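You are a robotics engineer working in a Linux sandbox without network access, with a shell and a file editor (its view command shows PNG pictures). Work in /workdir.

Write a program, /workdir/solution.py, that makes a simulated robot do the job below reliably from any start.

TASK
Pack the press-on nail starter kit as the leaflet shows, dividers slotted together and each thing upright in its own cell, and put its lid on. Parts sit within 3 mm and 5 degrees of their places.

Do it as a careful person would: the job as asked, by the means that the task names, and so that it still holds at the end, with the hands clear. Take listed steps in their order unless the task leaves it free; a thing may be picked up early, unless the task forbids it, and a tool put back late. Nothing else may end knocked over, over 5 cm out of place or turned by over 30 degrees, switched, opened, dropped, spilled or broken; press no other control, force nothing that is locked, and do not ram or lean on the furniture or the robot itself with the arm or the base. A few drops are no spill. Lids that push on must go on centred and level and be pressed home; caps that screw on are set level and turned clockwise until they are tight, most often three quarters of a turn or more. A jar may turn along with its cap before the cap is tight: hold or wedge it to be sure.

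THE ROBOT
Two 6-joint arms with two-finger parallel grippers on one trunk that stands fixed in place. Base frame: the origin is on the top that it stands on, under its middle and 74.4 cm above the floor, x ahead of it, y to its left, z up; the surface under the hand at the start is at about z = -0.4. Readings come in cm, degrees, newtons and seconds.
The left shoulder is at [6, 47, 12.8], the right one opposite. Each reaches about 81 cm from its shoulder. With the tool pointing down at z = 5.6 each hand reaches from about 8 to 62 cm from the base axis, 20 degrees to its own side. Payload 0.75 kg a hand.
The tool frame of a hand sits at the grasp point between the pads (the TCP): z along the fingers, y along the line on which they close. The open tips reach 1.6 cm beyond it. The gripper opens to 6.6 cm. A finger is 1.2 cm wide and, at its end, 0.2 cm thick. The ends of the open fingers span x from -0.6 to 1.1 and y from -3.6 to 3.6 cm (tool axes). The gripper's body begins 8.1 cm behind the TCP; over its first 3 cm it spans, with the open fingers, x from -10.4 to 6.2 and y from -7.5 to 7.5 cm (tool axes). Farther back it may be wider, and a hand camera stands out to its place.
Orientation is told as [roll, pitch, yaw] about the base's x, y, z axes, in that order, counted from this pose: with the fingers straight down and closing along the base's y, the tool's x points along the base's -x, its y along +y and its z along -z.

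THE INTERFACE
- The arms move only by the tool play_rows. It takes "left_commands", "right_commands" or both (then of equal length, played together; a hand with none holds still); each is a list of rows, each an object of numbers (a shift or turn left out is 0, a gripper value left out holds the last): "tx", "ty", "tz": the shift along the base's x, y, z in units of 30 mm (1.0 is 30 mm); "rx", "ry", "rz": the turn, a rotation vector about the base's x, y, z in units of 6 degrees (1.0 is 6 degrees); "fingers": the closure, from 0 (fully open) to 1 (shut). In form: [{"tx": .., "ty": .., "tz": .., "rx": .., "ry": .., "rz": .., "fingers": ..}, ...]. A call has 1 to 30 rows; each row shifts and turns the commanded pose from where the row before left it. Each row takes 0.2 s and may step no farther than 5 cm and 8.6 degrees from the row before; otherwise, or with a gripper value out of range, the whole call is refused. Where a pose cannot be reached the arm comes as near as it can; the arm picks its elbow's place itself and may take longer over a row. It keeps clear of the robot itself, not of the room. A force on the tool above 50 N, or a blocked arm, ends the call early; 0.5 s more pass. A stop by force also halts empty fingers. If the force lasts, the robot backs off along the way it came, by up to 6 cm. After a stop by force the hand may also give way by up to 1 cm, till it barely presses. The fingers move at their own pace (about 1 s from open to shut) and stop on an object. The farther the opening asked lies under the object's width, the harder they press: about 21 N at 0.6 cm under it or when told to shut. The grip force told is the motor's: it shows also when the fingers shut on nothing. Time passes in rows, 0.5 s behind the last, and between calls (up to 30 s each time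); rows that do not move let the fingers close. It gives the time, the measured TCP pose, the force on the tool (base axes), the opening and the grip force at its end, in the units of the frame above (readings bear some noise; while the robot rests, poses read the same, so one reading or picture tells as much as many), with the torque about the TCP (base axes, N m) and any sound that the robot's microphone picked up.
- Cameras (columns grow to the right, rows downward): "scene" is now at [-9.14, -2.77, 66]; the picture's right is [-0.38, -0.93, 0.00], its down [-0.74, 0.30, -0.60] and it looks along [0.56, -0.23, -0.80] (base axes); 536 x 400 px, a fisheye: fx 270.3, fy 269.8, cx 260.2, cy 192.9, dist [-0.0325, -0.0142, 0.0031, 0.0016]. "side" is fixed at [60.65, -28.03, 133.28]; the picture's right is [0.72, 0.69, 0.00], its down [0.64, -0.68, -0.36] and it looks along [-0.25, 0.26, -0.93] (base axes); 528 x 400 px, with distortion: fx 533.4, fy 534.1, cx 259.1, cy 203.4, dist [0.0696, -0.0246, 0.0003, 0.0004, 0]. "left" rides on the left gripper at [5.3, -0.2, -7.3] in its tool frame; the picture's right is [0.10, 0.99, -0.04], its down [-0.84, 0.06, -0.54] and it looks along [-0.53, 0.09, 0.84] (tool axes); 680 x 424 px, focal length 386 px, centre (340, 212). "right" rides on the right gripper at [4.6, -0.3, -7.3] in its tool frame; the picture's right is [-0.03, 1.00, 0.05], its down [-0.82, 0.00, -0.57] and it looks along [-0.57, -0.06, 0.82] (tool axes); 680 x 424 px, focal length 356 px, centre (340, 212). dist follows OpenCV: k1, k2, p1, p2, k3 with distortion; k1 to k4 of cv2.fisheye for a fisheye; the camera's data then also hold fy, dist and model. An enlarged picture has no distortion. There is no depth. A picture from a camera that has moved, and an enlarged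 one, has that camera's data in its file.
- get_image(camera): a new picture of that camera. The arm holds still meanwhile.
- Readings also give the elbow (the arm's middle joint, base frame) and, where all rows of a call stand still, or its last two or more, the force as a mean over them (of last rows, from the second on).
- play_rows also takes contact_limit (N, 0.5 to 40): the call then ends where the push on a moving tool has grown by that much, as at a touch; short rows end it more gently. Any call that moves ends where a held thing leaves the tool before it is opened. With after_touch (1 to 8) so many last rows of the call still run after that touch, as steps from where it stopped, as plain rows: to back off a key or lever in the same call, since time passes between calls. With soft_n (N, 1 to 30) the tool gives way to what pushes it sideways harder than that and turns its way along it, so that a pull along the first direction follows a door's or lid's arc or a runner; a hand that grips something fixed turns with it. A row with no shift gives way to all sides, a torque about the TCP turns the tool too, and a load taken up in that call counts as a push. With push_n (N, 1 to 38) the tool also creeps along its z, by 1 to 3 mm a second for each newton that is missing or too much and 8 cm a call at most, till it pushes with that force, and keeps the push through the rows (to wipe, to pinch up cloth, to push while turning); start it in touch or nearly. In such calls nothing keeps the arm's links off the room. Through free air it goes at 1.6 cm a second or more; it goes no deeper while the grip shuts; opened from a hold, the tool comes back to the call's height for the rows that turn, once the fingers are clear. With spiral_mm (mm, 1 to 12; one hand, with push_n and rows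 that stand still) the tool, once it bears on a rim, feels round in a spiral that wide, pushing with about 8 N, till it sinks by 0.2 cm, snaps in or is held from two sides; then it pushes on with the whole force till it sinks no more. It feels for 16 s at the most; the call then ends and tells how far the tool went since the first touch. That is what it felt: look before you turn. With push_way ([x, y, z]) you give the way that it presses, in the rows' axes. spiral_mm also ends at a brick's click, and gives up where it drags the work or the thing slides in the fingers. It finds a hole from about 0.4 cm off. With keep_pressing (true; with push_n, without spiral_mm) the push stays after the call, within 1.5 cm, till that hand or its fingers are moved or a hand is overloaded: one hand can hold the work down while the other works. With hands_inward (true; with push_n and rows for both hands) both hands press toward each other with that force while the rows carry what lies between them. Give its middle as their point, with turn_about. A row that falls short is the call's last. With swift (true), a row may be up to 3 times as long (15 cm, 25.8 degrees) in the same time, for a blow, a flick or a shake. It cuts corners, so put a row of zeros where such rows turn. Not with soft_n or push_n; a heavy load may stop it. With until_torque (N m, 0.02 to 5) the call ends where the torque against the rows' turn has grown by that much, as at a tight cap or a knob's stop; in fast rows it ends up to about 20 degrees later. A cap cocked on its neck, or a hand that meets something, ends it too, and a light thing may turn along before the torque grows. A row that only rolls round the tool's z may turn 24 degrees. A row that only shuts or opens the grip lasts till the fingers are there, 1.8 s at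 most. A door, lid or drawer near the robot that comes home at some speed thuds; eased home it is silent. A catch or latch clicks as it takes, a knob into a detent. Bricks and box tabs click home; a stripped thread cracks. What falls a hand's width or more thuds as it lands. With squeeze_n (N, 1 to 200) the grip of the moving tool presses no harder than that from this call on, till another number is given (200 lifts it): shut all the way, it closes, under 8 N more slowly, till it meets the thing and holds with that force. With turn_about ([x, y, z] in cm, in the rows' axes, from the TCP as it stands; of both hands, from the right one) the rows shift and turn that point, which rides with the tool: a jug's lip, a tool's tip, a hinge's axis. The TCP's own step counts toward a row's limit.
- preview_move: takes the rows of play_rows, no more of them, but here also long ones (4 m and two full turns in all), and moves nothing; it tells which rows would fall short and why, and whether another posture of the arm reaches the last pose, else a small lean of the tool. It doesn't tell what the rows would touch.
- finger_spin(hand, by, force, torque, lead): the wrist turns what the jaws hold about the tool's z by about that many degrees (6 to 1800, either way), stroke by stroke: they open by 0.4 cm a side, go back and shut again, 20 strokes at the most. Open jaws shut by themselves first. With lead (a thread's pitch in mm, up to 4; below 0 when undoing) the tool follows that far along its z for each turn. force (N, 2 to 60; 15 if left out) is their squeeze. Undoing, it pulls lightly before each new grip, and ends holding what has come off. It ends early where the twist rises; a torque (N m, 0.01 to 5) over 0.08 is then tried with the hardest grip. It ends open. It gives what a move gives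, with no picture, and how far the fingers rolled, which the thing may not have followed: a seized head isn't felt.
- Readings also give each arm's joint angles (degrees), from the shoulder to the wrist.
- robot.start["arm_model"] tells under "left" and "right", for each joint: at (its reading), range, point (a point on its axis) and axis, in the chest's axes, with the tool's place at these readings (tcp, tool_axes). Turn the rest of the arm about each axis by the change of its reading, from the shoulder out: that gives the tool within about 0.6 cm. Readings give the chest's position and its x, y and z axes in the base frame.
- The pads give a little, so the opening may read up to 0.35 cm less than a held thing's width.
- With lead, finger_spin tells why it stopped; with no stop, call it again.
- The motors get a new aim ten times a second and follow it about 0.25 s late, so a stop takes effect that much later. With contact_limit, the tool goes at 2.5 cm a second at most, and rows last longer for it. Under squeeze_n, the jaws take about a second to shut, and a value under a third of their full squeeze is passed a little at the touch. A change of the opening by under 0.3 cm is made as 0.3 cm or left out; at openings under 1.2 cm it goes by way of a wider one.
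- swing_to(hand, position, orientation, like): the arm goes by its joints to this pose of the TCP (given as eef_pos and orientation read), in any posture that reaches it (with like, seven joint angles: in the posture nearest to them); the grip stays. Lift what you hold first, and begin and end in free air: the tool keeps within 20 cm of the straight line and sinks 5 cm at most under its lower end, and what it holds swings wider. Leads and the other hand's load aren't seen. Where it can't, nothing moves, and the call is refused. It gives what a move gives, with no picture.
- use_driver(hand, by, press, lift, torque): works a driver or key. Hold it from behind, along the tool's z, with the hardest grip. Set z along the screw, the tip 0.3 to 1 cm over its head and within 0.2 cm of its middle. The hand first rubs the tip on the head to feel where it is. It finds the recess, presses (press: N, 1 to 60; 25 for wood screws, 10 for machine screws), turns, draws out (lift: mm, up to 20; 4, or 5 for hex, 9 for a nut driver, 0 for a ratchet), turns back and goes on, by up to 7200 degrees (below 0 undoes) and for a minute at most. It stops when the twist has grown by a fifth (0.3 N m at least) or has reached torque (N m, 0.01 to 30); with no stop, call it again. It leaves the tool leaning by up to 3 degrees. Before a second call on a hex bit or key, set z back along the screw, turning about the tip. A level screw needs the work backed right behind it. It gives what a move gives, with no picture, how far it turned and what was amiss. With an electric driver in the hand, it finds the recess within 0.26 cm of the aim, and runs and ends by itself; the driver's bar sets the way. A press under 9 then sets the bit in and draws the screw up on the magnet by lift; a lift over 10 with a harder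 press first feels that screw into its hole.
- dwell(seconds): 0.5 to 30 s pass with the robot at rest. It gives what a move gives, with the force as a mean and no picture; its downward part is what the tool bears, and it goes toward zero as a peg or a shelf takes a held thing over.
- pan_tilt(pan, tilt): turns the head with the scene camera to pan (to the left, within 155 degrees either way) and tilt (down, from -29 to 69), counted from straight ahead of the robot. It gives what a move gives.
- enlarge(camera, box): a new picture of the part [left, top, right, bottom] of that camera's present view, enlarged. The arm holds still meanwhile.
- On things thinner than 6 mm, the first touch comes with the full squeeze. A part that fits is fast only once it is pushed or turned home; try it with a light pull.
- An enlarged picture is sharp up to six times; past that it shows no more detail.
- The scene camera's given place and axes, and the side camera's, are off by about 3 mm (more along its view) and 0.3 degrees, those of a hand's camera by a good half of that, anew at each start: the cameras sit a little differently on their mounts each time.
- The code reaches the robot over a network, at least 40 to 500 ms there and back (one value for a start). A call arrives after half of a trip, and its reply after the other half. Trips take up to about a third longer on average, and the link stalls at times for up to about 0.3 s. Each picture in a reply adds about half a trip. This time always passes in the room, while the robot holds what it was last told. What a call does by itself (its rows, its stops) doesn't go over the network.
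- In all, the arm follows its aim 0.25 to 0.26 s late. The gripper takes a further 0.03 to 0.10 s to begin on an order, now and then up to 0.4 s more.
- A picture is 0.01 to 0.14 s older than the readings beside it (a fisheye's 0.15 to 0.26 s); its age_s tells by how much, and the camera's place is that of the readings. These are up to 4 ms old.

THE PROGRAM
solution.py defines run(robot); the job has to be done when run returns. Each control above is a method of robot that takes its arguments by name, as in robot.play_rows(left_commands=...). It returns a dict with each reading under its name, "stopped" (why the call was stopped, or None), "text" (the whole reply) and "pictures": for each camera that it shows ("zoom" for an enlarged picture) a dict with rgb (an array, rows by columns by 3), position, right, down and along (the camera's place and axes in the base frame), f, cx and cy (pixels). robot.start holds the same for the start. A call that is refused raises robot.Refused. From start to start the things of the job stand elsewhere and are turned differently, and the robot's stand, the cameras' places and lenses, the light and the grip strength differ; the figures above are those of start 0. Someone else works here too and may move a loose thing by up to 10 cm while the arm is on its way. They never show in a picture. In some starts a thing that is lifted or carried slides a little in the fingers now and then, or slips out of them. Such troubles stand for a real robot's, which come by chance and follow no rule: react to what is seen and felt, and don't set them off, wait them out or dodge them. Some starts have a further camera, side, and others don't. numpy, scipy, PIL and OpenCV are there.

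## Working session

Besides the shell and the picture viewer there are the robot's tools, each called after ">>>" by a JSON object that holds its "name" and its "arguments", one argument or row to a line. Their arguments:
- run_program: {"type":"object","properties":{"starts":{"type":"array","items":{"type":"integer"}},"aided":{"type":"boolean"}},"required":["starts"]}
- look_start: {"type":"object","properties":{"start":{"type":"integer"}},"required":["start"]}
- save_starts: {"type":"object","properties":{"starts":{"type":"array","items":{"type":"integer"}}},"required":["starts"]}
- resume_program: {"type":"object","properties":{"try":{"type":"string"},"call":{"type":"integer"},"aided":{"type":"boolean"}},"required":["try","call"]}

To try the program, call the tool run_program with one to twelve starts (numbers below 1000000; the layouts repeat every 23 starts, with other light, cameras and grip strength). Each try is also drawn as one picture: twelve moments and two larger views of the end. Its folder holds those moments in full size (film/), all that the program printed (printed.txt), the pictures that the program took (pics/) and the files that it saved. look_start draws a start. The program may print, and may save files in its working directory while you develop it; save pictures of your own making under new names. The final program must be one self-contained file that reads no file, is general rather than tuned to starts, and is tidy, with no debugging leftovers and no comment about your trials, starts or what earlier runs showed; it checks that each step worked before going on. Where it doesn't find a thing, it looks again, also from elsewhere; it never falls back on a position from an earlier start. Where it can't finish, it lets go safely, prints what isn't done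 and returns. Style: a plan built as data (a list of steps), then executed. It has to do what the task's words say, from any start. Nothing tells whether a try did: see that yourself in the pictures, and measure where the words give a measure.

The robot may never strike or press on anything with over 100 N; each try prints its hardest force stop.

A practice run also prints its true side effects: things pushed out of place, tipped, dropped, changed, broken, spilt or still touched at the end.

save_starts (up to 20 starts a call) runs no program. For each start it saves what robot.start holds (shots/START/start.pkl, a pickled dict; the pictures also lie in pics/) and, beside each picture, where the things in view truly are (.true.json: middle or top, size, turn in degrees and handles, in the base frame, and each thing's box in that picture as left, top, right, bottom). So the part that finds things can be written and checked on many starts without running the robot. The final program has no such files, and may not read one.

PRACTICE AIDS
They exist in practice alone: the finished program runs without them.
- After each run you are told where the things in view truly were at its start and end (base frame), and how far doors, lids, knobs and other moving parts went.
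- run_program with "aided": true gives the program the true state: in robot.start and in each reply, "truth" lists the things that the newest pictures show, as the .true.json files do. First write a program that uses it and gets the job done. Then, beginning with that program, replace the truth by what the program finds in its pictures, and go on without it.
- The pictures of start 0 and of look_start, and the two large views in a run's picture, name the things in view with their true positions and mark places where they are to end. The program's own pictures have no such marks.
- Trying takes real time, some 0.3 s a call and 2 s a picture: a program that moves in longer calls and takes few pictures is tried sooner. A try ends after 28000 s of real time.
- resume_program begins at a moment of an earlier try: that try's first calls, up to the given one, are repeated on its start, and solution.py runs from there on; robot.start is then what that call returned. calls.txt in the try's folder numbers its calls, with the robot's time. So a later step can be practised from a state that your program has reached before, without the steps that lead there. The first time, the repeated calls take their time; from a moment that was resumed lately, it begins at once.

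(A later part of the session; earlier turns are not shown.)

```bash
            view.hide(apply(self.tool.pose, finger_points(self.opening, side, sections)), margin)

    def hide(self, view):
        """Marks what the whole arm covers in a head view."""
        self.hide_fingers(view, 0.002 * view.f)
        for solid in BULK.solids:
            view.hide(apply(self.tool.pose, solid), 0.002 * view.f)
        joints = self.linkage.frames(self.q)[[1, 2, 4], :3, 3]
        ball = 4.5 * unit(np.array(list(itertools.product((-1, 0, 1), repeat=3))))
        for ends in (joints[:2], joints[1:]):
            view.hide((ends[:, None] + ball).reshape(-1, 3), 1)

    def find_mount(self):
        """Corrects the camera's place on the gripper by the outlines of the open fingers."""
        view, scene = self.view(), Scene()
        scene.ground, scene.tones["finger"] = tone(np.full((2, 2, 3), 170)), tone([COLOURS["finger"]] * 2)
        fingers = Body(np.eye(4), Shape([(finger_points(self.opening, s, FINGER[:2]), "finger") for s in SIDES]), self.tool)
        for side in SIDES:
            view.hide(apply(self.tool.pose, finger_points(self.opening, side, FINGER[1:])), 8)
        fit(scene, [(view, fingers)], {view: np.diag([0.16] * 3 + [0.2 * DEG] * 3) ** 2}, (26, 18, 12, 8, 5, 3, 2, 2))
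        found = support(view, scene.edges(view, fingers), 2.5).mean() > 0.5
        if found:
            self.mount = view.pose
        return found
E
cat > src/45_plan.py <<'E'


# ---------------------------------------------------------------- choosing grasps and ways

# pose: the tool in the part's frame; opening: of the fingers before and after they hold it.
Grasp = namedtuple("Grasp", "pose width opening")
Route = namedtuple("Route", "cost arm grasp source destination")
BULK_POINTS = np.vstack([np.linspace(*BULK.points[ends], 6) for ends in BULK.ends])
FINGER_SECTIONS = np.vstack([np.linspace(*FINGER[:2], 10), np.linspace(*FINGER[1:], 4)[1:]])
CONTACT = 0.6


def alike(part, pose):
    """All poses in which the part looks as it does in this one."""
    turns = part.kind.turns or 24
    return [pose @ at(yaw=2 * np.pi * k / turns) for k in range(turns)]


def grasps(part, tilts):
    flips = (0, np.pi) if part.kind.turns == 1 else (0,)
    for grip, flip, tilt in itertools.product(part.kind.grips, flips, tilts):
        spot = at(grip.x * part.scale, 0, grip.z * part.scale + CONTACT, grip.yaw + flip)
        pose = spot @ twist([0, 0, 0, 0, tilt, 0]) @ DOWN @ at(-PAD_MIDDLE, 0, CONTACT - TIP)
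        width = grip.width * part.scale
        yield Grasp(pose, width, min(width + 1.15, FULL_OPENING))


def clearance(points, obstacles, enough):
    """The least distance from these points to the obstacles, up to what is enough."""
    for body in obstacles:
        near = points[norm(points - body.middle()) < body.shape.radius + enough]
        if len(near):
            enough = min(enough, body.shape.distance(apply(inverse(body.world()), near)).min())
    return enough


def strain(arm, pose):
    """How awkward a tool pose is for an arm; infinite if it is out of its range."""
    _, _, bend, roll, pitch, spin = np.abs(arm.calibration.solve(pose)) / DEG
    if not (24 < bend < 135 and roll < 110 and 22 < pitch < 119 and spin < 165):
        return np.inf
    return (max(45 - bend, 0) / 12) ** 2 + (max(35 - pitch, 0) / 10) ** 2 + (max(spin - 150, 0) / 15) ** 2


class Planner:
    """Weighs the ways of moving one part, with everything else where it is now."""

    def __init__(self, scene, arms, part):
        self.arms, self.part, self.costs = arms, part, {}
        self.obstacles = [body for body in scene.bodies if not body.rides_on(part)] + [Body(np.eye(4), STANDS)]
        self.obstacles.append(Body(at(z=scene.table), Shape([block((-20, 90), (-70, 70), (-5, 0))])))

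    def cost(self, arm, pose, opening, rise):
        """How poor a pose is for gripping or letting go, if the tool must rise so far from it."""
        key = (arm.hand, pose.round(3).tobytes(), opening, rise)
        if key not in self.costs:
            cost = max(strain(arm, pose), strain(arm, at(z=rise) @ pose))
            if cost < np.inf:
                fingers = np.vstack([finger_points(opening, side, FINGER_SECTIONS) for side in SIDES])
                finger_room = clearance(apply(pose, fingers), self.obstacles, 0.7)
                bulk_room = clearance(apply(pose, BULK_POINTS), self.obstacles, 2.5)
                cost += ((0.7 - finger_room) / 0.3) ** 2 + (2.5 - bulk_room) ** 2
                cost += (np.arccos(min(-pose[2, 2], 1)) / (28 * DEG)) ** 2
                bracket_in_view = max(unit(pose[:2, 3] + [9, 0]) @ unit(pose[:2, 0]) + 0.4, 0)
                cost += 1.2 * bracket_in_view ** 2 + 0.1 * (1 + pose[0, 0])
                cost += np.inf if finger_room < -0.15 or bulk_room < 0.6 else 0
            self.costs[key] = cost
        return self.costs[key]

    def best_end(self, arm, grasp, ends):
        """Of ends given as (extra cost, part pose, rise): the least cost, and the part's pose for it."""
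        return min(((extra + self.cost(arm, pose @ grasp.pose, grasp.opening, rise), pose)
                    for extra, end, rise in ends for pose in alike(self.part, end)),
                   key=lambda entry: entry[0], default=(np.inf, None))

    def route(self, source, ends):
        """The best arm and grasp for taking the part from a pose to one of the ends."""
        best = Route(np.inf, None, None, None, None)
        tilts = (0, 12, -12, 24, -24, 34, -34) if source[2, 2] > 0.7 else (35, -35, 45, -45, 55, -55)
        for arm, grasp in itertools.product(self.arms, grasps(self.part, np.array(tilts) * DEG)):
            taking, start = self.best_end(arm, grasp, [(0, source, 7.0)])
            if taking < best.cost:
                leaving, end = self.best_end(arm, grasp, ends)
                if taking + leaving < best.cost:
                    best = Route(taking + leaving, arm, grasp, start, end)
        return best


def sweep(arm, start, end):
    """Joint angles for a smooth swing between two poses that does not dip on the way."""
    first, last = arm.calibration.solve(start), arm.calibration.solve(end)
    turn = np.abs(last - first) / DEG
    count = int(1.3 * max(norm(end[:3, 3] - start[:3, 3]) / 3.8, (turn[0] + turn[5]) / 8, turn.max() / 7)) + 1
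    path = []
    for time in np.arange(1, count + 1) / count:
        share = time - np.sin(2 * np.pi * time) / 20
        pose = arm.calibration.pose(first + share * (last - first))
        pose[2, 3] = start[2, 3] + share * (end[2, 3] - start[2, 3])
        path.append(arm.calibration.solve(pose))
    return path


def way(scene, arm, end):
    """Joint angles that take the tool up, over everything and clear of the leaflet, and down to a pose."""
    load = np.vstack([finger_points(arm.opening, side) for side in SIDES])
    if arm.held:
        load = np.vstack([load, apply(arm.held.pose, arm.held.shape.points)])
    standing = [body for body in scene.bodies if not body.rides_on(arm.tool)]
    tall = [body for body in standing if body.name == "leaflet"] + [Body(np.eye(4), STANDS)]
    top = max([apply(body.world(), body.shape.points)[:, 2].max() for body in standing if body not in tall], default=0)
    start = arm.tool.pose
    first, last = (at(z=max(top + 2 - apply(pose, load)[:, 2].min(), 0)) @ pose for pose in (start, end))
    best = (-np.inf, None)
    for back in (0, 5, 10, 15):
        turning_x = max(first[0, 3], last[0, 3]) - back
        stops = [first] + [at(x=turning_x - pose[0, 3]) @ pose for pose in (first, last) if pose[0, 3] > turning_x] + [last]
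        path = [q for ends in zip(stops, stops[1:]) for q in sweep(arm, *ends)]
        room = [clearance(apply(arm.calibration.pose(q), np.vstack([load, BULK_POINTS])), tall, 3.0) for q in path]
        best = max(best, (min(room) - 0.05 * back, path), key=lambda entry: entry[0])
        if min(room) == 3.0:
            break
    rise = arm.line(start, first, 1.2) if first[2, 3] > start[2, 3] else []
    sink = arm.line(last, end, 1.2) if last[2, 3] > end[2, 3] else []
    return rise + best[1] + sink
E
cat > src/50_job.py <<'E'


# ---------------------------------------------------------------- the job

# Put a part on a base, at a goal in the base's frame. Gates are the heights above the goal
# at which it enters something narrow.
Step = namedtuple("Step", "part base goal gates")

CELL_THINGS = ["glue", "oil", "buffer block", "lotion", "base coat", "top coat", "remover", "glitter"]
CASES = ["red case", "blue case"]
# Where the leaflet's panels 4, 5 and 7 show what is in each cell and pocket, from left to right.
CELL_SPOTS = [(805, 155), (846, 163), (885, 168), (927, 183), (73, 407), (115, 416), (156, 430), (198, 440)]
POCKET_SPOTS = [(585, 368), (658, 385)]


def make_plan(cells, pockets):
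    """The leaflet's steps, in nominal sizes. cells: the back row, then the front row."""
    plan = [Step("long divider", "box", at(0, 0, FLOOR), (6.2, 3.2))]
    plan += [Step(f"short divider {k + 1}", "box", at(x * PITCH, 0, FLOOR, 90 * DEG), (6.2, 3.2, 1.6))
             for k, x in enumerate((0, 1, -1))]
    plan += [Step(name, "box", at((k % 4 - 1.5) * PITCH, 2.3 if k < 4 else -2.3, FLOOR), (6.2, 3.2))
             for k, name in enumerate(cells)]
    plan += [Step("upper tier", "box", at(0, 0, RIM - 0.45), (0.45,))]
    plan += [Step(name, "upper tier", at(x, 0, 0.8), (2.3, 0.65)) for x, name in zip((-4.55, 4.55), pockets)]
    plan += [Step("lid", "upper tier", at(0, 0, 1.4), (1.7,))]
    return plan


def read_leaflet(scene, view, leaflet, spots, names):
    """Which of the named things the leaflet shows at each spot, by their colours."""
    patches = [apply(leaflet.pose, on_leaflet(square_grid(6, 2) + spot) * leaflet.scale) for spot in spots]
    seen = np.median(tone(lookup(view.rgb, view.project(patches))), 1)
    known = np.array([scene.tones[KINDS[name].solids[0][1]][1] for name in names])
    return [names[k] for k in linear_sum_assignment(norm((seen[:, None] - known)[..., 1:]) ** 2)[1]]


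def corners(part):
    return np.array(block(*zip(part.shape.low, part.shape.high))[0])


def attach(part, parent):
    part.pose, part.parent = (inverse(parent.world()) if parent else np.eye(4)) @ part.world(), parent


class Job:
    def __init__(self, robot):
        self.robot, self.scene, self.parts = robot, Scene(), {}
        self.arms = [Arm(robot, "left"), Arm(robot, "right")]
        self.head = Head(robot)

    # ---- looking

    def park(self, arm):
        if norm((arm.tool.pose - arm.rest)[:3, 3]) > 5:
            arm.follow(way(self.scene, arm, arm.rest))

    def head_view(self, parts, margin=1.5):
        """An enlarged view of these parts, with what the arms cover marked."""
        points = np.vstack([apply(part.world(), corners(part)) for part in parts])
        view = self.head.zoom(np.vstack([points + margin, points - margin]))
        for arm in self.arms:
            arm.hide(view)
        return view

    def survey(self):
        """Finds the leaflet and all parts of the kit."""
        scene, scale = self.scene, 0.96
        for arm in self.arms:
            self.park(arm)
        view = self.head.panorama()
        map_ground(scene, view)
        for name in KINDS:
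            part = self.parts[name] = Part(name, 1.0 if name == "leaflet" else scale)
            if (find_leaflet if name == "leaflet" else find)(scene, view, part) < 0.15:
                raise Trouble(f"the {name} is not in sight")
            if name == "box":
                fit(scene, [(view, part)], {part: spread(part, 3, 3, 0, 0.1)}, (5, 3, 2, 2))
            if name in ("leaflet", "box"):
                size_up(scene, view, part)
                scale = part.scale if name == "box" else scale
            scene.bodies.append(part)
            learn_tones(scene, view, part)
        map_ground(scene, view)
        for part in scene.bodies[2:]:
            set_height(view, part, ground_level(scene, view, part))
            fit(scene, [(view, part)], {part: spread(part, 1, 0, 0, 0.1)}, (3, 2))

    def looseness(self, part):
        """How far a part may be from where it is thought to be, as a covariance."""
        holder = self.holder(part)
        if not holder:
            return spread(part, 0.25, 0.12, 0.3 * DEG, 2 * DEG * bool(part.kind.turns))
        to_part = inverse(part.pose)
        transfer = np.array([untwist(to_part @ twist(1e-4 * e) @ part.pose) for e in np.eye(6)]).T / 1e-4
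        transfer[5] *= bool(part.kind.turns)
        slide = np.diag([0.2, 0.04, 0.2, 1 * DEG, 3 * DEG, 1 * DEG])
        return transfer @ slide ** 2 @ transfer.T + 1e-8 * np.eye(6)

    def holder(self, part):
        return next((arm for arm in self.arms if arm.held is part), None)

    def is_there(self, view, part):
        """False if a head view has a good sight of the part's place and the part is not near it."""
        if shown_pixels(self.scene, view, part)[2] < 0.5:
            return True
        before = part.pose
        fit(self.scene, [(view, part)], {part: spread(part, 0.3, 0, 0, 3 * DEG * bool(part.kind.turns))})
        if presence(self.scene, view, part) > 0.15:
            return True
        part.pose = before
        return False

    def look(self, arm, parts):
        """Measures the tool and these parts in one fit to the hand camera and the head camera."""
        scene, head, hand = self.scene, self.head_view(parts), arm.view()
        arm.hide_fingers(hand, 7)
        for part in parts:
            if part is not arm.held and not self.is_there(head, part):
                raise Trouble(f"the {part.name} is not where it was")
        predicted, covariance = arm.calibration.predict(arm.q)
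        arm.tool.pose = predicted
        marks = [body for body in scene.bodies[1:] if body.parent is None and body not in parts
                 and len(scene.edges(hand, body, 10).local) > 5]
        if covariance[3:, 3:].trace() > (1.5 * DEG) ** 2:
            swivel(scene, hand, marks + parts, 8 * DEG)
        free = {arm.tool: covariance} | {part: self.looseness(part) for part in parts}
        sights = [(hand, body) for body in marks + parts] + [(head, part) for part in parts]
        before = {part: part.pose for part in parts}
        fitted = fit(scene, sights, free, (16, 12, 8, 5, 3, 2), {arm.tool: predicted})
        seen = np.concatenate([support(hand, scene.edges(hand, body), 2) for body in marks + parts if body is not arm.held] + [[]])
        self.quality = seen.mean() if len(seen) else 1
        if self.quality < 0.25:
            arm.tool.pose = predicted
            for part in parts:
                part.pose = before[part]
            return False
        arm.calibration.correct(arm.tool.pose, fitted[arm.tool])
        return True

    def calibrate(self, arm):
        """Looks at the things on the arm's side from several postures."""
        shoulder, box = arm.linkage.shoulder, self.parts["box"]
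        own = [part for part in self.scene.bodies[2:] if (part.middle() - box.middle())[1] * np.sign(shoulder[1]) > 12]
        mounted = arm.find_mount()
        for parts, yaw, height in ((own, 0, 18), (own, 50, 12), (own, -80, 15), ([box], -80, 13), ([box], 0, 15)):
            middle = np.mean([part.middle() for part in parts], 0)
            pose = at(*middle[:2], height, yaw * DEG * np.sign(shoulder[1])) @ at(x=-5) @ DOWN
            reach = pose[:2, 3] - shoulder[:2]
            pose[:2, 3] = shoulder[:2] + unit(reach) * np.clip(norm(reach), 24, 54)
            self.travel(arm, pose)
            mounted = mounted or arm.find_mount()
            self.look(arm, parts)

    # ---- moving

    def travel(self, arm, pose):
        for other in self.arms:
            if other is not arm:
                self.park(other)
        arm.follow(way(self.scene, arm, pose))

    def pick(self, part, route):
        arm, grasp = route.arm, route.grasp
        part.pose = part.pose @ inverse(part.world()) @ route.source
        tips = np.vstack([finger_points(grasp.opening, side, FINGER[:1]) for side in SIDES])
        arm.set_fingers(FULL_OPENING)
        self.travel(arm, at(z=5.5) @ part.world() @ grasp.pose)
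        if not self.look(arm, [part]):
            raise Trouble(f"the hand camera does not show the {part.name}")
        arm.set_fingers(grasp.opening)
        arm.align(at(z=2.2) @ part.world() @ grasp.pose, tips, 0.2)
        arm.align(part.world() @ grasp.pose, tips, 0.1, 0.6)
        arm.set_fingers(0)
        if not -0.45 < arm.opening - grasp.width < 0.3:
            arm.set_fingers(grasp.opening)
            raise Trouble(f"the fingers did not get the {part.name}")
        attach(part, arm.tool)
        miss = untwist(part.pose @ grasp.pose)
        part.pose = twist(miss * [1, 0, 1, 0, 1, 0]) @ inverse(grasp.pose)
        arm.held = part
        arm.move(at(z=4.0) @ arm.tool.pose, 0.7)
        self.look(arm, [part])

    def let_go(self, arm, base):
        part = arm.held
        attach(part, base)
        arm.held = None
        arm.set_fingers(arm.opening + 1.15)
        arm.move(at(z=5.5) @ arm.tool.pose, 0.8)

    def lower(self, arm, pose):
        """Lowers the tool gently to a pose. Returns by how much it stayed above it."""
        arm.move(pose, 0.35, touching=True)
        return arm.tool.pose[2, 3] - pose[2, 3]

    def wiggle(self, arm, pose, radius):
        """Circles about a pose, leaning on whatever is in the way. Returns by how much the tool stayed above it."""
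        angles = np.arange(0, 4 * np.pi, np.pi / 4)
        poses = [at(radius * np.cos(a), radius * np.sin(a)) @ pose @ at(yaw=radius / 12 * np.sin(1.5 * a)) for a in angles]
        arm.follow([arm.calibration.solve(stop) for stop in poses + [pose]], touching=True)
        return arm.tool.pose[2, 3] - pose[2, 3]

    def seat(self, arm, base, goal, gates):
        """Lowers the held part through its gates to the goal, and lets go."""
        part = arm.held

        def above(height):
            return base.world() @ at(z=height) @ goal @ inverse(part.pose)

        self.travel(arm, above(gates[0] + 1.5))
        self.look(arm, [base, part])
        for gate in gates:
            for attempt in range(4):
                arm.move(above(gate + 0.8), 0.6, touching=gate < gates[0])
                self.look(arm, [base, part])
                arm.align(above(gate + 0.4), apply(part.pose, corners(part)[::2]), 0.08)
                through = above(gate - 0.7)
                allowed = 0.3 + max(0.7 - gate, 0)
                if self.lower(arm, through) < allowed or self.wiggle(arm, through, 0.15 + 0.05 * attempt) < allowed:
                    break
            else:
                raise Trouble(f"the {part.name} does not go in")
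        self.lower(arm, above(-0.25))
        self.let_go(arm, base)
        arm.set_fingers(FULL_OPENING)
        self.look(arm, [base, part])

    def set_down(self, arm, spot):
        part = arm.held
        self.travel(arm, at(z=1.5) @ spot @ inverse(part.pose))
        self.look(arm, [part])
        arm.align(at(z=0.6) @ spot @ inverse(part.pose), apply(part.pose, corners(part)), 0.2)
        self.lower(arm, at(z=-0.25) @ spot @ inverse(part.pose))
        self.let_go(arm, None)

    def free_spots(self, part):
        """Poses on the bare table, between the arms, where a part can wait for another grasp."""
        scene, view = self.scene, self.head.reference
        steep = norm(slopes(view, 1.0).reshape(*view.clear.shape, -1))
        cell = 0.25
        rough = lookup(cv2.dilate(steep, np.ones((3, 3))), map_pixels(view, scene.table, cell)) > 0.1
        room = ndimage.distance_transform_edt(~rough) * cell
        rows, columns = np.nonzero(room[::4, ::4] > 1.5)
        places = MAP_CORNER + np.c_[columns, rows]
        stretch = np.max([norm(places - arm.linkage.shoulder[:2]) for arm in self.arms], 0)
        order = np.argsort(stretch + 3 * np.maximum(13 - norm(places), 0))
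        foot = np.array(list(itertools.product(*np.linspace(part.shape.low, part.shape.high, 5).T[:2], [0])))
        others = [body for body in scene.bodies if body is not part]
        spots = []
        for place, yaw in itertools.product(places[order[:600]], np.array([90, 60, 120]) * DEG):
            pose = at(*place, scene.table, yaw)
            points = apply(pose, foot)
            if (len(spots) < 8 and all(norm(spot[:2, 3] - place) > 3.5 for spot in spots)
                    and lookup(room, (points[:, :2] - MAP_CORNER) / cell).min() > 1.0
                    and clearance(points + UP, others, 2.0) == 2.0):
                spots.append(pose)
        return spots

    def goal(self, step):
        base, goal = self.parts[step.base], step.goal.copy()
        goal[:3, 3] *= base.scale
        return base, goal

    def carry_out(self, step):
        part, (base, goal) = self.parts[step.part], self.goal(step)
        gates = np.array(step.gates) * part.scale
        for _ in range(3):
            planner = Planner(self.scene, self.arms, part)
            ends = [(0, base.world() @ goal, gates[0] + 2)]
            route = direct = planner.route(part.world(), ends)
            if direct.cost > 7:
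                waits = [(3 + planner.route(spot, ends).cost, spot, 8.0) for spot in self.free_spots(part)]
                route = min(direct, planner.route(part.world(), [wait for wait in waits if wait[0] < np.inf]),
                            key=lambda entry: entry.cost)
            if route.cost == np.inf:
                raise Trouble(f"no arm can bring the {part.name} to its place")
            self.pick(part, route)
            if route is direct:
                self.seat(route.arm, base, inverse(base.world()) @ route.destination, gates)
                part.pose = min(alike(part, part.pose), key=lambda pose: abs(yaw_of(inverse(goal) @ pose)))
                return
            self.set_down(route.arm, route.destination)


def run(robot):
    job = Job(robot)
    job.survey()
    leaflet = job.parts["leaflet"]
    view = job.head.reference
    plan = make_plan(read_leaflet(job.scene, view, leaflet, CELL_SPOTS, CELL_THINGS),
                     read_leaflet(job.scene, view, leaflet, POCKET_SPOTS, CASES))
    for arm in reversed(job.arms):
        job.calibrate(arm)
    for step in plan:
        job.carry_out(step)
E
cat > src/dbg.py <<'E'


# ---- development wrapper: logs every call
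import pickle as _pk, time as _tm, os as _os, traceback as _tb
np.set_printoptions(precision=2,suppress=True,linewidth=250,floatmode='fixed',legacy='1.25')
class _Rec:
    def __init__(s, robot):
        s._r=robot; s.Refused=robot.Refused; s.start=robot.start; s.log=[('start',{},s._strip(robot.start))]; s.t0=_tm.time()
    def _strip(s,r):
        d={k:v for k,v in r.items() if k!='pictures'}
        d['pictures']={c:{a:b for a,b in p.items() if a!='rgb'} for c,p in r.get('pictures',{}).items()}
        return d
    def __getattr__(s,name):
        f=getattr(s._r,name)
        def g(**kw):
            try: r=f(**kw)
            except s.Refused as e:
                s.log.append((name,kw,{'refused':str(e)})); raise
            d=s._strip(r); d['wall']=_tm.time()-s.t0
            s.log.append((name,kw,d))
            if r.get('stopped'): _T('STOPPED',r['stopped'])
            for l in r.get('text','').split('\n'):
                if 'sound' in l or 'heard' in l: _T('SOUND',l)
            return r
        return g
_G={'trace':[],'hook':None,'fit':None}
def _T(*a): _G['trace'].append(f"{len(_G['rec'].log)-1} "+' '.join('%.2f'%x if isinstance(x,(float,np.floating)) else str(x) for x in a))
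def _d(P):
    d=untwist(P); return '[%.1f %.1f %.1f|%.1f %.1f %.1f]'%(*d[:3]*10,*d[3:]/DEG)
def _wrap(cls,name,f):
    o=getattr(cls,name); setattr(cls,name,lambda *a,**k:f(o,*a,**k))
_fit=fit
def fit(scene,sights,free,*a,**k):
    if len(free)>1: _G['fit']=sights
    return _fit(scene,sights,free,*a,**k)
def _look(o,job,arm,parts,*a,**k):
    t=arm.tool.pose; b=[p.pose for p in parts]; _G['fit']=None; r='X'
    try: r=o(job,arm,parts,*a,**k); return r
    finally:
        S=_G['fit'] or []; V=list(dict.fromkeys(v for v,_ in S))
        def sup(v,B):
            s=np.concatenate([support(v,job.scene.edges(v,p),2) for p in B]+[[]]); return '%d/%d'%(100*s.mean() if len(s) else 0,len(s))
        _T(' look',r,'tool',_d(inverse(t)@arm.tool.pose),sup(V[0],[p for v,p in S if v is V[0] and p not in parts]) if V else '',
           *[f"{p.name} {_d(p.pose@inverse(q) if p is arm.held else inverse(q)@p.pose)} {' '.join(sup(v,[p]) for v in V)}" for p,q in list(zip(parts,b))[:2]],
           'rel '+_d(min(alike(parts[1],inverse(parts[0].world()@_G['goal'])@parts[1].world()),key=lambda P:abs(yaw_of(P)))) if len(parts)==2 and 'goal' in _G else '')
        if _G['hook']: _G['hook'](job,arm,parts,S,V)
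_wrap(Job,'look',_look)
def _co(o,job,step,*a):
    _G['goal']=job.goal(step)[1]; _G['job']=job; _T('STEP',step.part); return o(job,step,*a)
_wrap(Job,'carry_out',_co)
def _pick(o,job,part,route):
    f=lambda P:'(%.0f %.0f yaw %.0f bend %.0f)'%(*P[:2,3],yaw_of(P@DOWN)/DEG,route.arm.calibration.solve(P)[2]/DEG)
    _T('pick',route.arm.hand,route.cost,'tilt %.0f'%(np.arccos(min(1,-route.grasp.pose[2,2]))/DEG),f(route.source@route.grasp.pose),f(route.destination@route.grasp.pose)); return o(job,part,route)
_wrap(Job,'pick',_pick)
def _al(o,arm,pose,*a,**k):
    n=len(_G['rec'].log); r=o(arm,pose,*a,**k); _T('  align',len(_G['rec'].log)-n,_d(inverse(pose)@arm.tool.pose)); return r
_wrap(Arm,'align',_al)
def _sf(o,arm,w,*a,**k):
    t=arm.tool.pose; r=o(arm,w,*a,**k)
    if w==0: _T('  grip',float(arm.opening),_d(inverse(t)@arm.tool.pose))
    return r
_wrap(Arm,'set_fingers',_sf)
for _n in('lower','wiggle'):
    def _lw(o,job,arm,pose,*a,_n=_n,**k):
        r=o(job,arm,pose,*a,**k); _T('  '+_n,r,_d(inverse(pose)@arm.tool.pose)); return r
    _wrap(Job,_n,_lw)
_ti=Trouble.__init__
def _tr(s,*a): _T('TROUBLE',*a); _ti(s,*a)
Trouble.__init__=_tr
_run=run
def run(robot):
    rec=_G['rec']=_Rec(robot)
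    try: _run(rec)
    except Exception as e: _T('CRASH',_tb.format_exc()[-700:]); print('CRASH',repr(e)[:200])
    finally:
        open('trace.txt','w').write('\n'.join(_G['trace'])+'\n')
        _pk.dump(rec.log,open('log.pkl','wb')); print('wall',round(_tm.time()-rec.t0),'cpu',round(_tm.process_time()))
E
cat > tools/build.sh <<'E'
cd /workdir; cat src/[0-9]*.py > final.py; cat final.py src/dbg.py > solution.py; python3 -m py_compile solution.py && wc -l final.py
E
cat > tools/dry.py <<'E'
# dry run: perfect arms, real survey pictures, no looks
import sys; sys.path.insert(0,'/workdir/tools')
from load import load
import os,time; os.chdir('/tmp')
exec(compile(open('/workdir/solution.py').read(),'/workdir/solution.py','exec'))
class Fake:
    class Refused(Exception): pass
    def __init__(s,d):
        log,P=load(d); s.start=dict(log[0][2]); s.start['pictures']={h:{**p,'rgb':cv2.imread(f'{d}/pics/000_{h}.png')[:,:,::-1].copy()} for h,p in s.start['pictures'].items()}
        s.Z=[p for i,c,r,p in P if c=='scene+'][:7]; s.k=0; s.S=P[0][3]; s.r=dict(s.start); s.M={}
        for h in('left','right'): s.M[h]=Arm(s,h)
        s.rows=0
    def pan_tilt(s,**k): return s.r
    def get_image(s,camera): return {'pictures':{camera:s.S if camera=='scene' else s.start['pictures'][camera]}}
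    def enlarge(s,**k): s.k+=1; return {'pictures':{'zoom':s.Z[(s.k-1)%7]}}
    def play_rows(s,**k):
        h='left' if 'left_commands' in k else 'right'; a=s.M[h]; m=a.motors; r=s.r=dict(s.r); s.rows+=len(k[h+'_commands'])+3
        for row in k[h+'_commands']:
            d=np.array([row.get(x,0) for x in('tx','ty','tz','rx','ry','rz')]); assert norm(d[:3])<5/3 and norm(d[3:])<8.6/6
            m.command[:3,3]+=3*d[:3]; m.command[:3,:3]=twist(d*6*DEG)[:3,:3]@m.command[:3,:3]
            c=a.linkage.solve(m.command); c-=m.state[6:12]*a.linkage.levers(c); a.q=np.clip(a.q,c-m.state[12:],c+m.state[12:])
            if 'fingers' in row: r[h+'_gripper_width']=max(6.6*(1-row['fingers']),_G.get('w',0))
        P=a.linkage.pose(a.q); r[h+'_eef_pos']=P[:3,3]; r[h+'_orientation']=Rotation.from_matrix((P@DOWN)[:3,:3]).as_euler('xyz',degrees=True); return r
Job.look=lambda *a,**k:True
def _p(o,job,part,route): _G['w']=route.grasp.width; return o(job,part,route)
_wrap(Job,'pick',_p)
for d in sys.argv[1:]:
    _G['trace']=[]; f=Fake('/workdir/'+d); run(f); print(d,'sim s',f.rows*.2)
    print(''.join(('\n' if 'STEP' in l else ' ')+l.split(' ',2)[2] for l in _G['trace'] if 'pick' in l or 'STEP' in l or 'CRASH' in l or 'TROUBLE' in l))
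E
sh tools/build.sh && python3 tools/dry.py runs/007_start2
```

```text
1469 final.py
wall 32 cpu 38
runs/007_start2 sim s 639.4000000000001

long divider left 1.56 tilt 0 (17 20 yaw -78 bend 119) (34 -0 yaw -77 bend 47)
short divider 1 left 3.39 tilt 12 (26 17 yaw -78 bend 111) (33 -3 yaw 13 bend 42)
short divider 2 left 3.87 tilt 0 (23 12 yaw -79 bend 97) (13 -2 yaw -90 bend 66) right 0.20 tilt 0 (13 2 yaw 90 bend 66) (38 -6 yaw 13 bend 59)
short divider 3 left 0.20 tilt 0 (25 25 yaw 102 bend 119) (32 1 yaw 13 bend 56)
glue left 2.76 tilt 12 (40 15 yaw -0 bend 84) (35 4 yaw 58 bend 51)
oil left 0.62 tilt 12 (32 25 yaw 0 bend 114) (36 0 yaw -2 bend 50)
buffer block left 3.15 tilt 0 (34 13 yaw 7 bend 82) (12 -0 yaw -0 bend 72) right 0.15 tilt 0 (12 -0 yaw -0 bend 73) (37 -4 yaw 13 bend 52)
lotion left 6.23 tilt 0 (36 33 yaw -1 bend 109) (12 5 yaw -0 bend 87) right 3.23 tilt 24 (12 5 yaw 90 bend 83) (38 -8 yaw -32 bend 66)
base coat left 4.36 tilt 12 (38 19 yaw -30 bend 76) (31 3 yaw -32 bend 47)
top coat left 0.78 tilt 12 (29 32 yaw 0 bend 126) (32 -1 yaw 13 bend 51)
remover left 3.37 tilt 24 (31 20 yaw 1 bend 87) (33 -5 yaw 58 bend 46)
glitter left 8.18 tilt 12 (49 28 yaw 0 bend 85) (13 -4 yaw -0 bend 60) right 4.79 tilt 24 (14 -4 yaw -0 bend 79) (34 -9 yaw 58 bend 42)
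upper tier right 0.01 tilt 0 (31 -32 yaw 16 bend 120) (35 -2 yaw 13 bend 48)
red case left 2.61 tilt 0 (20 -2 yaw -79 bend 62) (34 2 yaw 103 bend 50)
blue case right 2.31 tilt 0 (23 -10 yaw -81 bend 94) (35 -6 yaw 103 bend 60)
lid right 0.28 tilt 0 (43 -27 yaw -86 bend 88) (35 -3 yaw -77 bend 48)
```

```bash
cd /workdir && wc -l src/*.py tools/*.py && cat src/10_geometry.py src/20_shapes.py
```

```text
   121 src/10_geometry.py
   142 src/20_shapes.py
   251 src/30_vision.py
   271 src/35_survey.py
   265 src/40_arm.py
   124 src/45_plan.py
   295 src/50_job.py
    77 src/dbg.py
    23 src/ex2.py
    23 src/ex3.py
    55 src/ex4.py
    31 src/ex5.py
    28 src/ex_base.py
    77 tools/ba.py
    26 tools/dev.py
    29 tools/dry.py
    17 tools/ed.py
    23 tools/eng.py
     9 tools/id2.py
    38 tools/id3.py
    24 tools/id4.py
    20 tools/id5.py
    17 tools/ident.py
    26 tools/kin.py
    15 tools/load.py
    15 tools/mont.py
    10 tools/mos.py
    39 tools/pshapes.py
    17 tools/t1.py
    13 tools/t10.py
    11 tools/t11.py
     6 tools/t12.py
     6 tools/t13.py
    19 tools/t2.py
    30 tools/t3.py
    20 tools/t4.py
    21 tools/t5.py
    27 tools/t6.py
    16 tools/t7.py
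    26 tools/t8.py
     9 tools/t9.py
     7 tools/truth.py
  2319 total
"""Packs the press-on nail starter kit.

Every part has a shape model whose edges are fitted to the pictures of the head
and hand cameras. The same fits calibrate the arms, whose readings are off by
millimetres and degrees. Lengths are in cm, angles in radians, poses are 4x4.
"""
import copy
import itertools
from collections import namedtuple

import cv2
import numpy as np
from scipy import ndimage
from scipy.linalg import block_diag
from scipy.optimize import linear_sum_assignment
from scipy.spatial import ConvexHull
from scipy.spatial.transform import Rotation

DEG = np.pi / 180
UP = np.array([0.0, 0.0, 1.0])


# ---------------------------------------------------------------- geometry

def twist(d):
    """The pose given by a shift d[:3] and a rotation vector d[3:]."""
    pose = np.eye(4)
    pose[:3, :3] = cv2.Rodrigues(np.array(d[3:6], float))[0]
    pose[:3, 3] = d[:3]
    return pose


def untwist(pose):
    return np.r_[pose[:3, 3], Rotation.from_matrix(pose[:3, :3]).as_rotvec()]


def at(x=0.0, y=0.0, z=0.0, yaw=0.0):
    return twist([x, y, z, 0, 0, yaw])


def inverse(pose):
    out = np.eye(4)
    out[:3, :3] = pose[:3, :3].T
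    out[:3, 3] = -pose[:3, :3].T @ pose[:3, 3]
    return out


def apply(pose, points):
    return np.asarray(points, float) @ pose[:3, :3].T + pose[:3, 3]


def yaw_of(pose):
    return np.arctan2(pose[1, 0], pose[0, 0])


def wrap(angle, period=2 * np.pi):
    return (angle + period / 2) % period - period / 2


def norm(v):
    return np.sqrt(np.sum(np.square(v), axis=-1))


def unit(v):
    return v / np.maximum(norm(v), 1e-9)[..., None]


class Shape:
    """A union of convex solids, each given as (corner points, material)."""

    def __init__(self, solids, scale=1.0):
        self.solids = [np.array(points, float) * scale for points, _ in solids]
        self.materials = [material for _, material in solids]
        self.points = np.vstack(self.solids)
        planes, edges, first = [], [], 0
        for k, points in enumerate(self.solids):
            hull = ConvexHull(points)
            faces, face = np.unique(hull.equations.round(4) + 0.0, axis=0, return_inverse=True)
            planes.append(faces)
            for i, simplex in enumerate(hull.simplices):
                for corner, j in enumerate(hull.neighbors[i]):
                    if i < j and face[i] != face[j]:
                        edges.append((first + np.delete(simplex, corner), faces[face[[i, j]], :3], k))
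            first += len(points)
        most = max(map(len, planes))
        self.planes = np.array([np.vstack([p] + [p[:1]] * (most - len(p))) for p in planes])
        self.ends, self.normals, self.owner = (np.array(column) for column in zip(*edges))
        self.low, self.high = self.points.min(0), self.points.max(0)
        self.middle = (self.low + self.high) / 2
        self.radius = norm(self.points - self.middle).max()

    def cast(self, origin, rays):
        """Distance, solid and surface normal of each ray's first hit."""
        slope = np.einsum("nk,spk->nsp", rays, self.planes[..., :3], optimize=True) + 1e-12
        reach = -(self.planes[..., :3] @ origin + self.planes[..., 3]) / slope
        entries = np.where(slope < 0, reach, -np.inf)
        enter, leave = entries.max(2), np.where(slope > 0, reach, np.inf).min(2)
        enter = np.where((enter < leave) & (enter > 0), enter, np.inf)
        rows, solid = np.arange(len(rays)), enter.argmin(1)
        return enter[rows, solid], solid, self.planes[solid, entries[rows, solid].argmax(1), :3]

    def distance(self, points):
        """How far each point lies outside the shape, at the least."""
        beyond = np.einsum("nk,spk->nsp", points, self.planes[..., :3], optimize=True)
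        return (beyond + self.planes[..., 3]).max(2).min(1)


class Body:
    """A frame, with or without a shape, that may ride on a parent."""

    def __init__(self, pose, shape=None, parent=None, name=""):
        self.pose, self.shape, self.parent, self.name = pose, shape, parent, name

    def world(self):
        return self.parent.world() @ self.pose if self.parent else self.pose

    def rides_on(self, other):
        return self is other or (self.parent is not None and self.parent.rides_on(other))

    def middle(self):
        return apply(self.world(), self.shape.middle)


# ---------------------------------------------------------------- the kit

# The kit's sizes are nominal; all are multiplied by one scale that is measured on the box.
COLOURS = {
    "pink": (224, 163, 178), "rib": (205, 185, 177), "cream": (228, 225, 214), "plum": (130, 80, 112),
    "rose": (238, 195, 207), "ribbon": (155, 84, 122), "red": (200, 62, 66), "yellow": (222, 190, 62),
    "orange": (232, 122, 66), "green": (70, 136, 76), "black": (54, 52, 51), "blue": (66, 98, 178),
    "teal": (58, 154, 154), "purple": (122, 70, 152), "paper": (235, 235, 230), "print": (178, 135, 140),
    "card": (230, 224, 209), "wine": (125, 78, 104), "coral": (215, 72, 76), "azure": (72, 108, 196),
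    "finger": (40, 38, 38),
}
FLOOR, RIM, PITCH, TRAY = 0.4, 6.6, 4.6, 0.6
SIDES = (1, -1)


def block(x, y, z, material=None):
    return list(itertools.product(x, y, z)), material


def walls(x, y, inner_x, inner_y, z, material):
    return ([block((-x, x), (s * inner_y, s * y), z, material) for s in SIDES]
            + [block((s * inner_x, s * x), (-inner_y, inner_y), z, material) for s in SIDES])


def prism(outline, y, material):
    return [(x, side, z) for x, z in outline for side in y], material


def turned(outline, material):
    return [(r * np.cos(a), r * np.sin(a), z) for r, z in outline for a in np.arange(20) * np.pi / 10], material


def box_solids():
    solids = walls(9.5, 4.9, 9.1, 4.5, (0, 6.58), "pink") + [block((-9.1, 9.1), (-4.5, 4.5), (0, FLOOR), "pink")]
    rib = [(0.185, FLOOR), (0.585, FLOOR), (0.585, 3.58), (0.37, 3.58), (0.185, 3.0)]
    for s, t in itertools.product(SIDES, SIDES):
        solids += [prism([(k * PITCH + s * a, z) for a, z in rib], (t * 4.1, t * 4.5), "rib") for k in (-1, 0, 1)]
        solids.append(([(t * x, s * a, z) for a, z in rib for x in (8.7, 9.1)], "rib"))
    return solids


def long_divider_solids():
    def flank(slot, s):
        return [(slot + s * 0.19, 1.55), (slot + s * 0.19, 2.86), (slot + s * 0.32, 3.18)]
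    outlines = [flank(0, s) + flank(s * PITCH, -s) for s in SIDES]
    outlines += [flank(s * PITCH, s) + [(s * 9.02, 1.55), (s * 9.02, 3.18)] for s in SIDES]
    outlines.append(itertools.product((-9.02, 9.02), (0, 1.55)))
    return [prism(outline, (-0.125, 0.125), "wine") for outline in outlines]


def short_divider_solids():
    return ([block((-4.42, 4.42), (-0.125, 0.125), (1.62, 3.17), "card")]
            + [block((s * 0.19, s * 4.42), (-0.125, 0.125), (0, 1.62), "card") for s in SIDES])


def tier_solids():
    return (walls(9.5, 4.9, 9.1, 4.5, (0.45, 3.05), "cream") + walls(9.1, 4.5, 8.4, 2.76, (0.8, 1.44), "plum")
            + [block((-9.0, 9.0), (-4.4, 4.4), (0, 0.8), "cream"),
               block((-0.7, 0.7), (-4.5, 4.5), (0.8, 3.05), "plum")])


def lid_solids():
    wing = [(0.78, 0.6), (3.1, 1.41), (3.5, 1.1)]
    return ([block((-9.9, 9.9), (-5.3, 5.3), (0, 2.1), "rose"),
             block((-9.9, 9.9), (-0.9, 0.9), (2.1, 2.12), "ribbon"),
             block((-0.9, 0.9), (-5.3, 5.3), (2.1, 2.12), "ribbon"),
             block((-0.78, 0.78), (-0.91, 0.91), (2.1, 3.82), "ribbon")]
            + [([(s * x, t * y, z) for x, y in wing for t in SIDES for z in (2.1, 3.2)], "ribbon") for s in SIDES])


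def on_leaflet(spots, lift=0.0):
    """Points on the leaning leaflet, from places on its sheet of 1000 by 750."""
    flat = [((u - 500) * 0.0406, -lift, (750 - v) * 0.0387) for u, v in spots]
    return apply(twist([0, 0, 0, -29.5 * DEG, 0, 0]), flat)


def leaflet_solids():
    sheet = list(itertools.product((0, 1000), (0, 750)))
    box = np.array([(68, 133), (238, 174), (234, 215), (214, 286), (44, 246), (44, 208)])
    drawings = [box + panel for panel in ((0, 0), (240, 0), (480, 0), (720, 0), (0, 219))]
    drawings += [[(177, 535), (372, 578), (368, 630), (342, 724), (152, 678), (147, 634)],
                 list(itertools.product((588, 893), (553, 725)))]
    return ([(np.vstack([on_leaflet(sheet), on_leaflet(sheet, -0.1)]), "paper")]
            + [(np.vstack([on_leaflet(d), on_leaflet(d, 0.01)]), "print") for d in drawings])


# Where the fingertips' middle is on a part, the yaw of the pads' plane, and the width there.
Grip = namedtuple("Grip", "x z yaw width")
# turns: how often the part looks the same in a full turn; 0 if it is round.
Kind = namedtuple("Kind", "solids turns grips")


def bottle(colour, body, cap):
    solids = [turned([(body, 0), (body, 2.67)], colour), turned([(body, 2.67), (0.75, 3.27)], colour),
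              turned([(cap, 3.27), (cap, 5.44)], colour)]
    return Kind(solids, 0, [Grip(0, 3.9, 0, 2 * cap)])


def case(colour):
    solids = walls(3.7, 2.6, 3.2, 2.1, (0, 1.87), colour) + [block((-3.2, 3.2), (-2.1, 2.1), (0, 1.46), "cream")]
    nail = [(0.65, 1), (1, 0.65), (0.92, -0.15), (0.52, -0.66), (0.05, -1)]
    for (x, size), y in itertools.product(zip(np.arange(-2, 3) * 1.25, (1, 0.83, 0.87, 0.83, 0.71)), (-1.04, 1.04)):
        outline = [(x + s * u * 0.62 * size, y + v * size) for u, v in nail for s in SIDES]
        solids.append(([(*spot, z) for spot in outline for z in (1.46, 1.55)], colour))
    return Kind(solids, 1, [Grip(0, 1.0, 0, 5.2)])


SHORT_DIVIDER = Kind(short_divider_solids(), 2, [Grip(x, 1.7, 0, 0.24) for x in (-2.2, -1.6, 1.6, 2.2)])
KINDS = {
    "leaflet": Kind(leaflet_solids(), 1, []),
    "box": Kind(box_solids(), 2, []),
    "lid": Kind(lid_solids(), 2, [Grip(0, 2.5, 0, 1.82)]),
    "upper tier": Kind(tier_solids(), 2, [Grip(0, 1.6, 90 * DEG, 1.4)]),
    "red case": case("coral"),
    "blue case": case("azure"),
    "long divider": Kind(long_divider_solids(), 2, [Grip(x, 1.4, 0, 0.24) for x in (-3.0, -1.6, 1.6, 3.0)]),
    "buffer block": Kind([block((-1.38, 1.38), (-1.38, 1.38), (0, 5.43), "orange")], 4, [Grip(0, 3.9, 0, 2.8)]),
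    "glue": bottle("red", 1.45, 0.68),
    "oil": bottle("yellow", 1.52, 0.78),
    "lotion": bottle("green", 1.65, 0.87),
    "base coat": bottle("black", 1.54, 0.72),
    "top coat": bottle("blue", 1.54, 0.72),
    "remover": bottle("teal", 1.64, 0.77),
    "glitter": bottle("purple", 1.42, 0.88),
    "short divider 1": SHORT_DIVIDER,
    "short divider 2": SHORT_DIVIDER,
    "short divider 3": SHORT_DIVIDER,
}


class Part(Body):
    """A thing of the kit. Its origin is in the middle of its foot, x along its length."""

    def __init__(self, name, scale):
        super().__init__(np.eye(4), name=name)
        self.kind = KINDS[name]
        self.resize(scale)

    def resize(self, scale):
        self.scale, self.shape = scale, Shape(self.kind.solids, scale)
```

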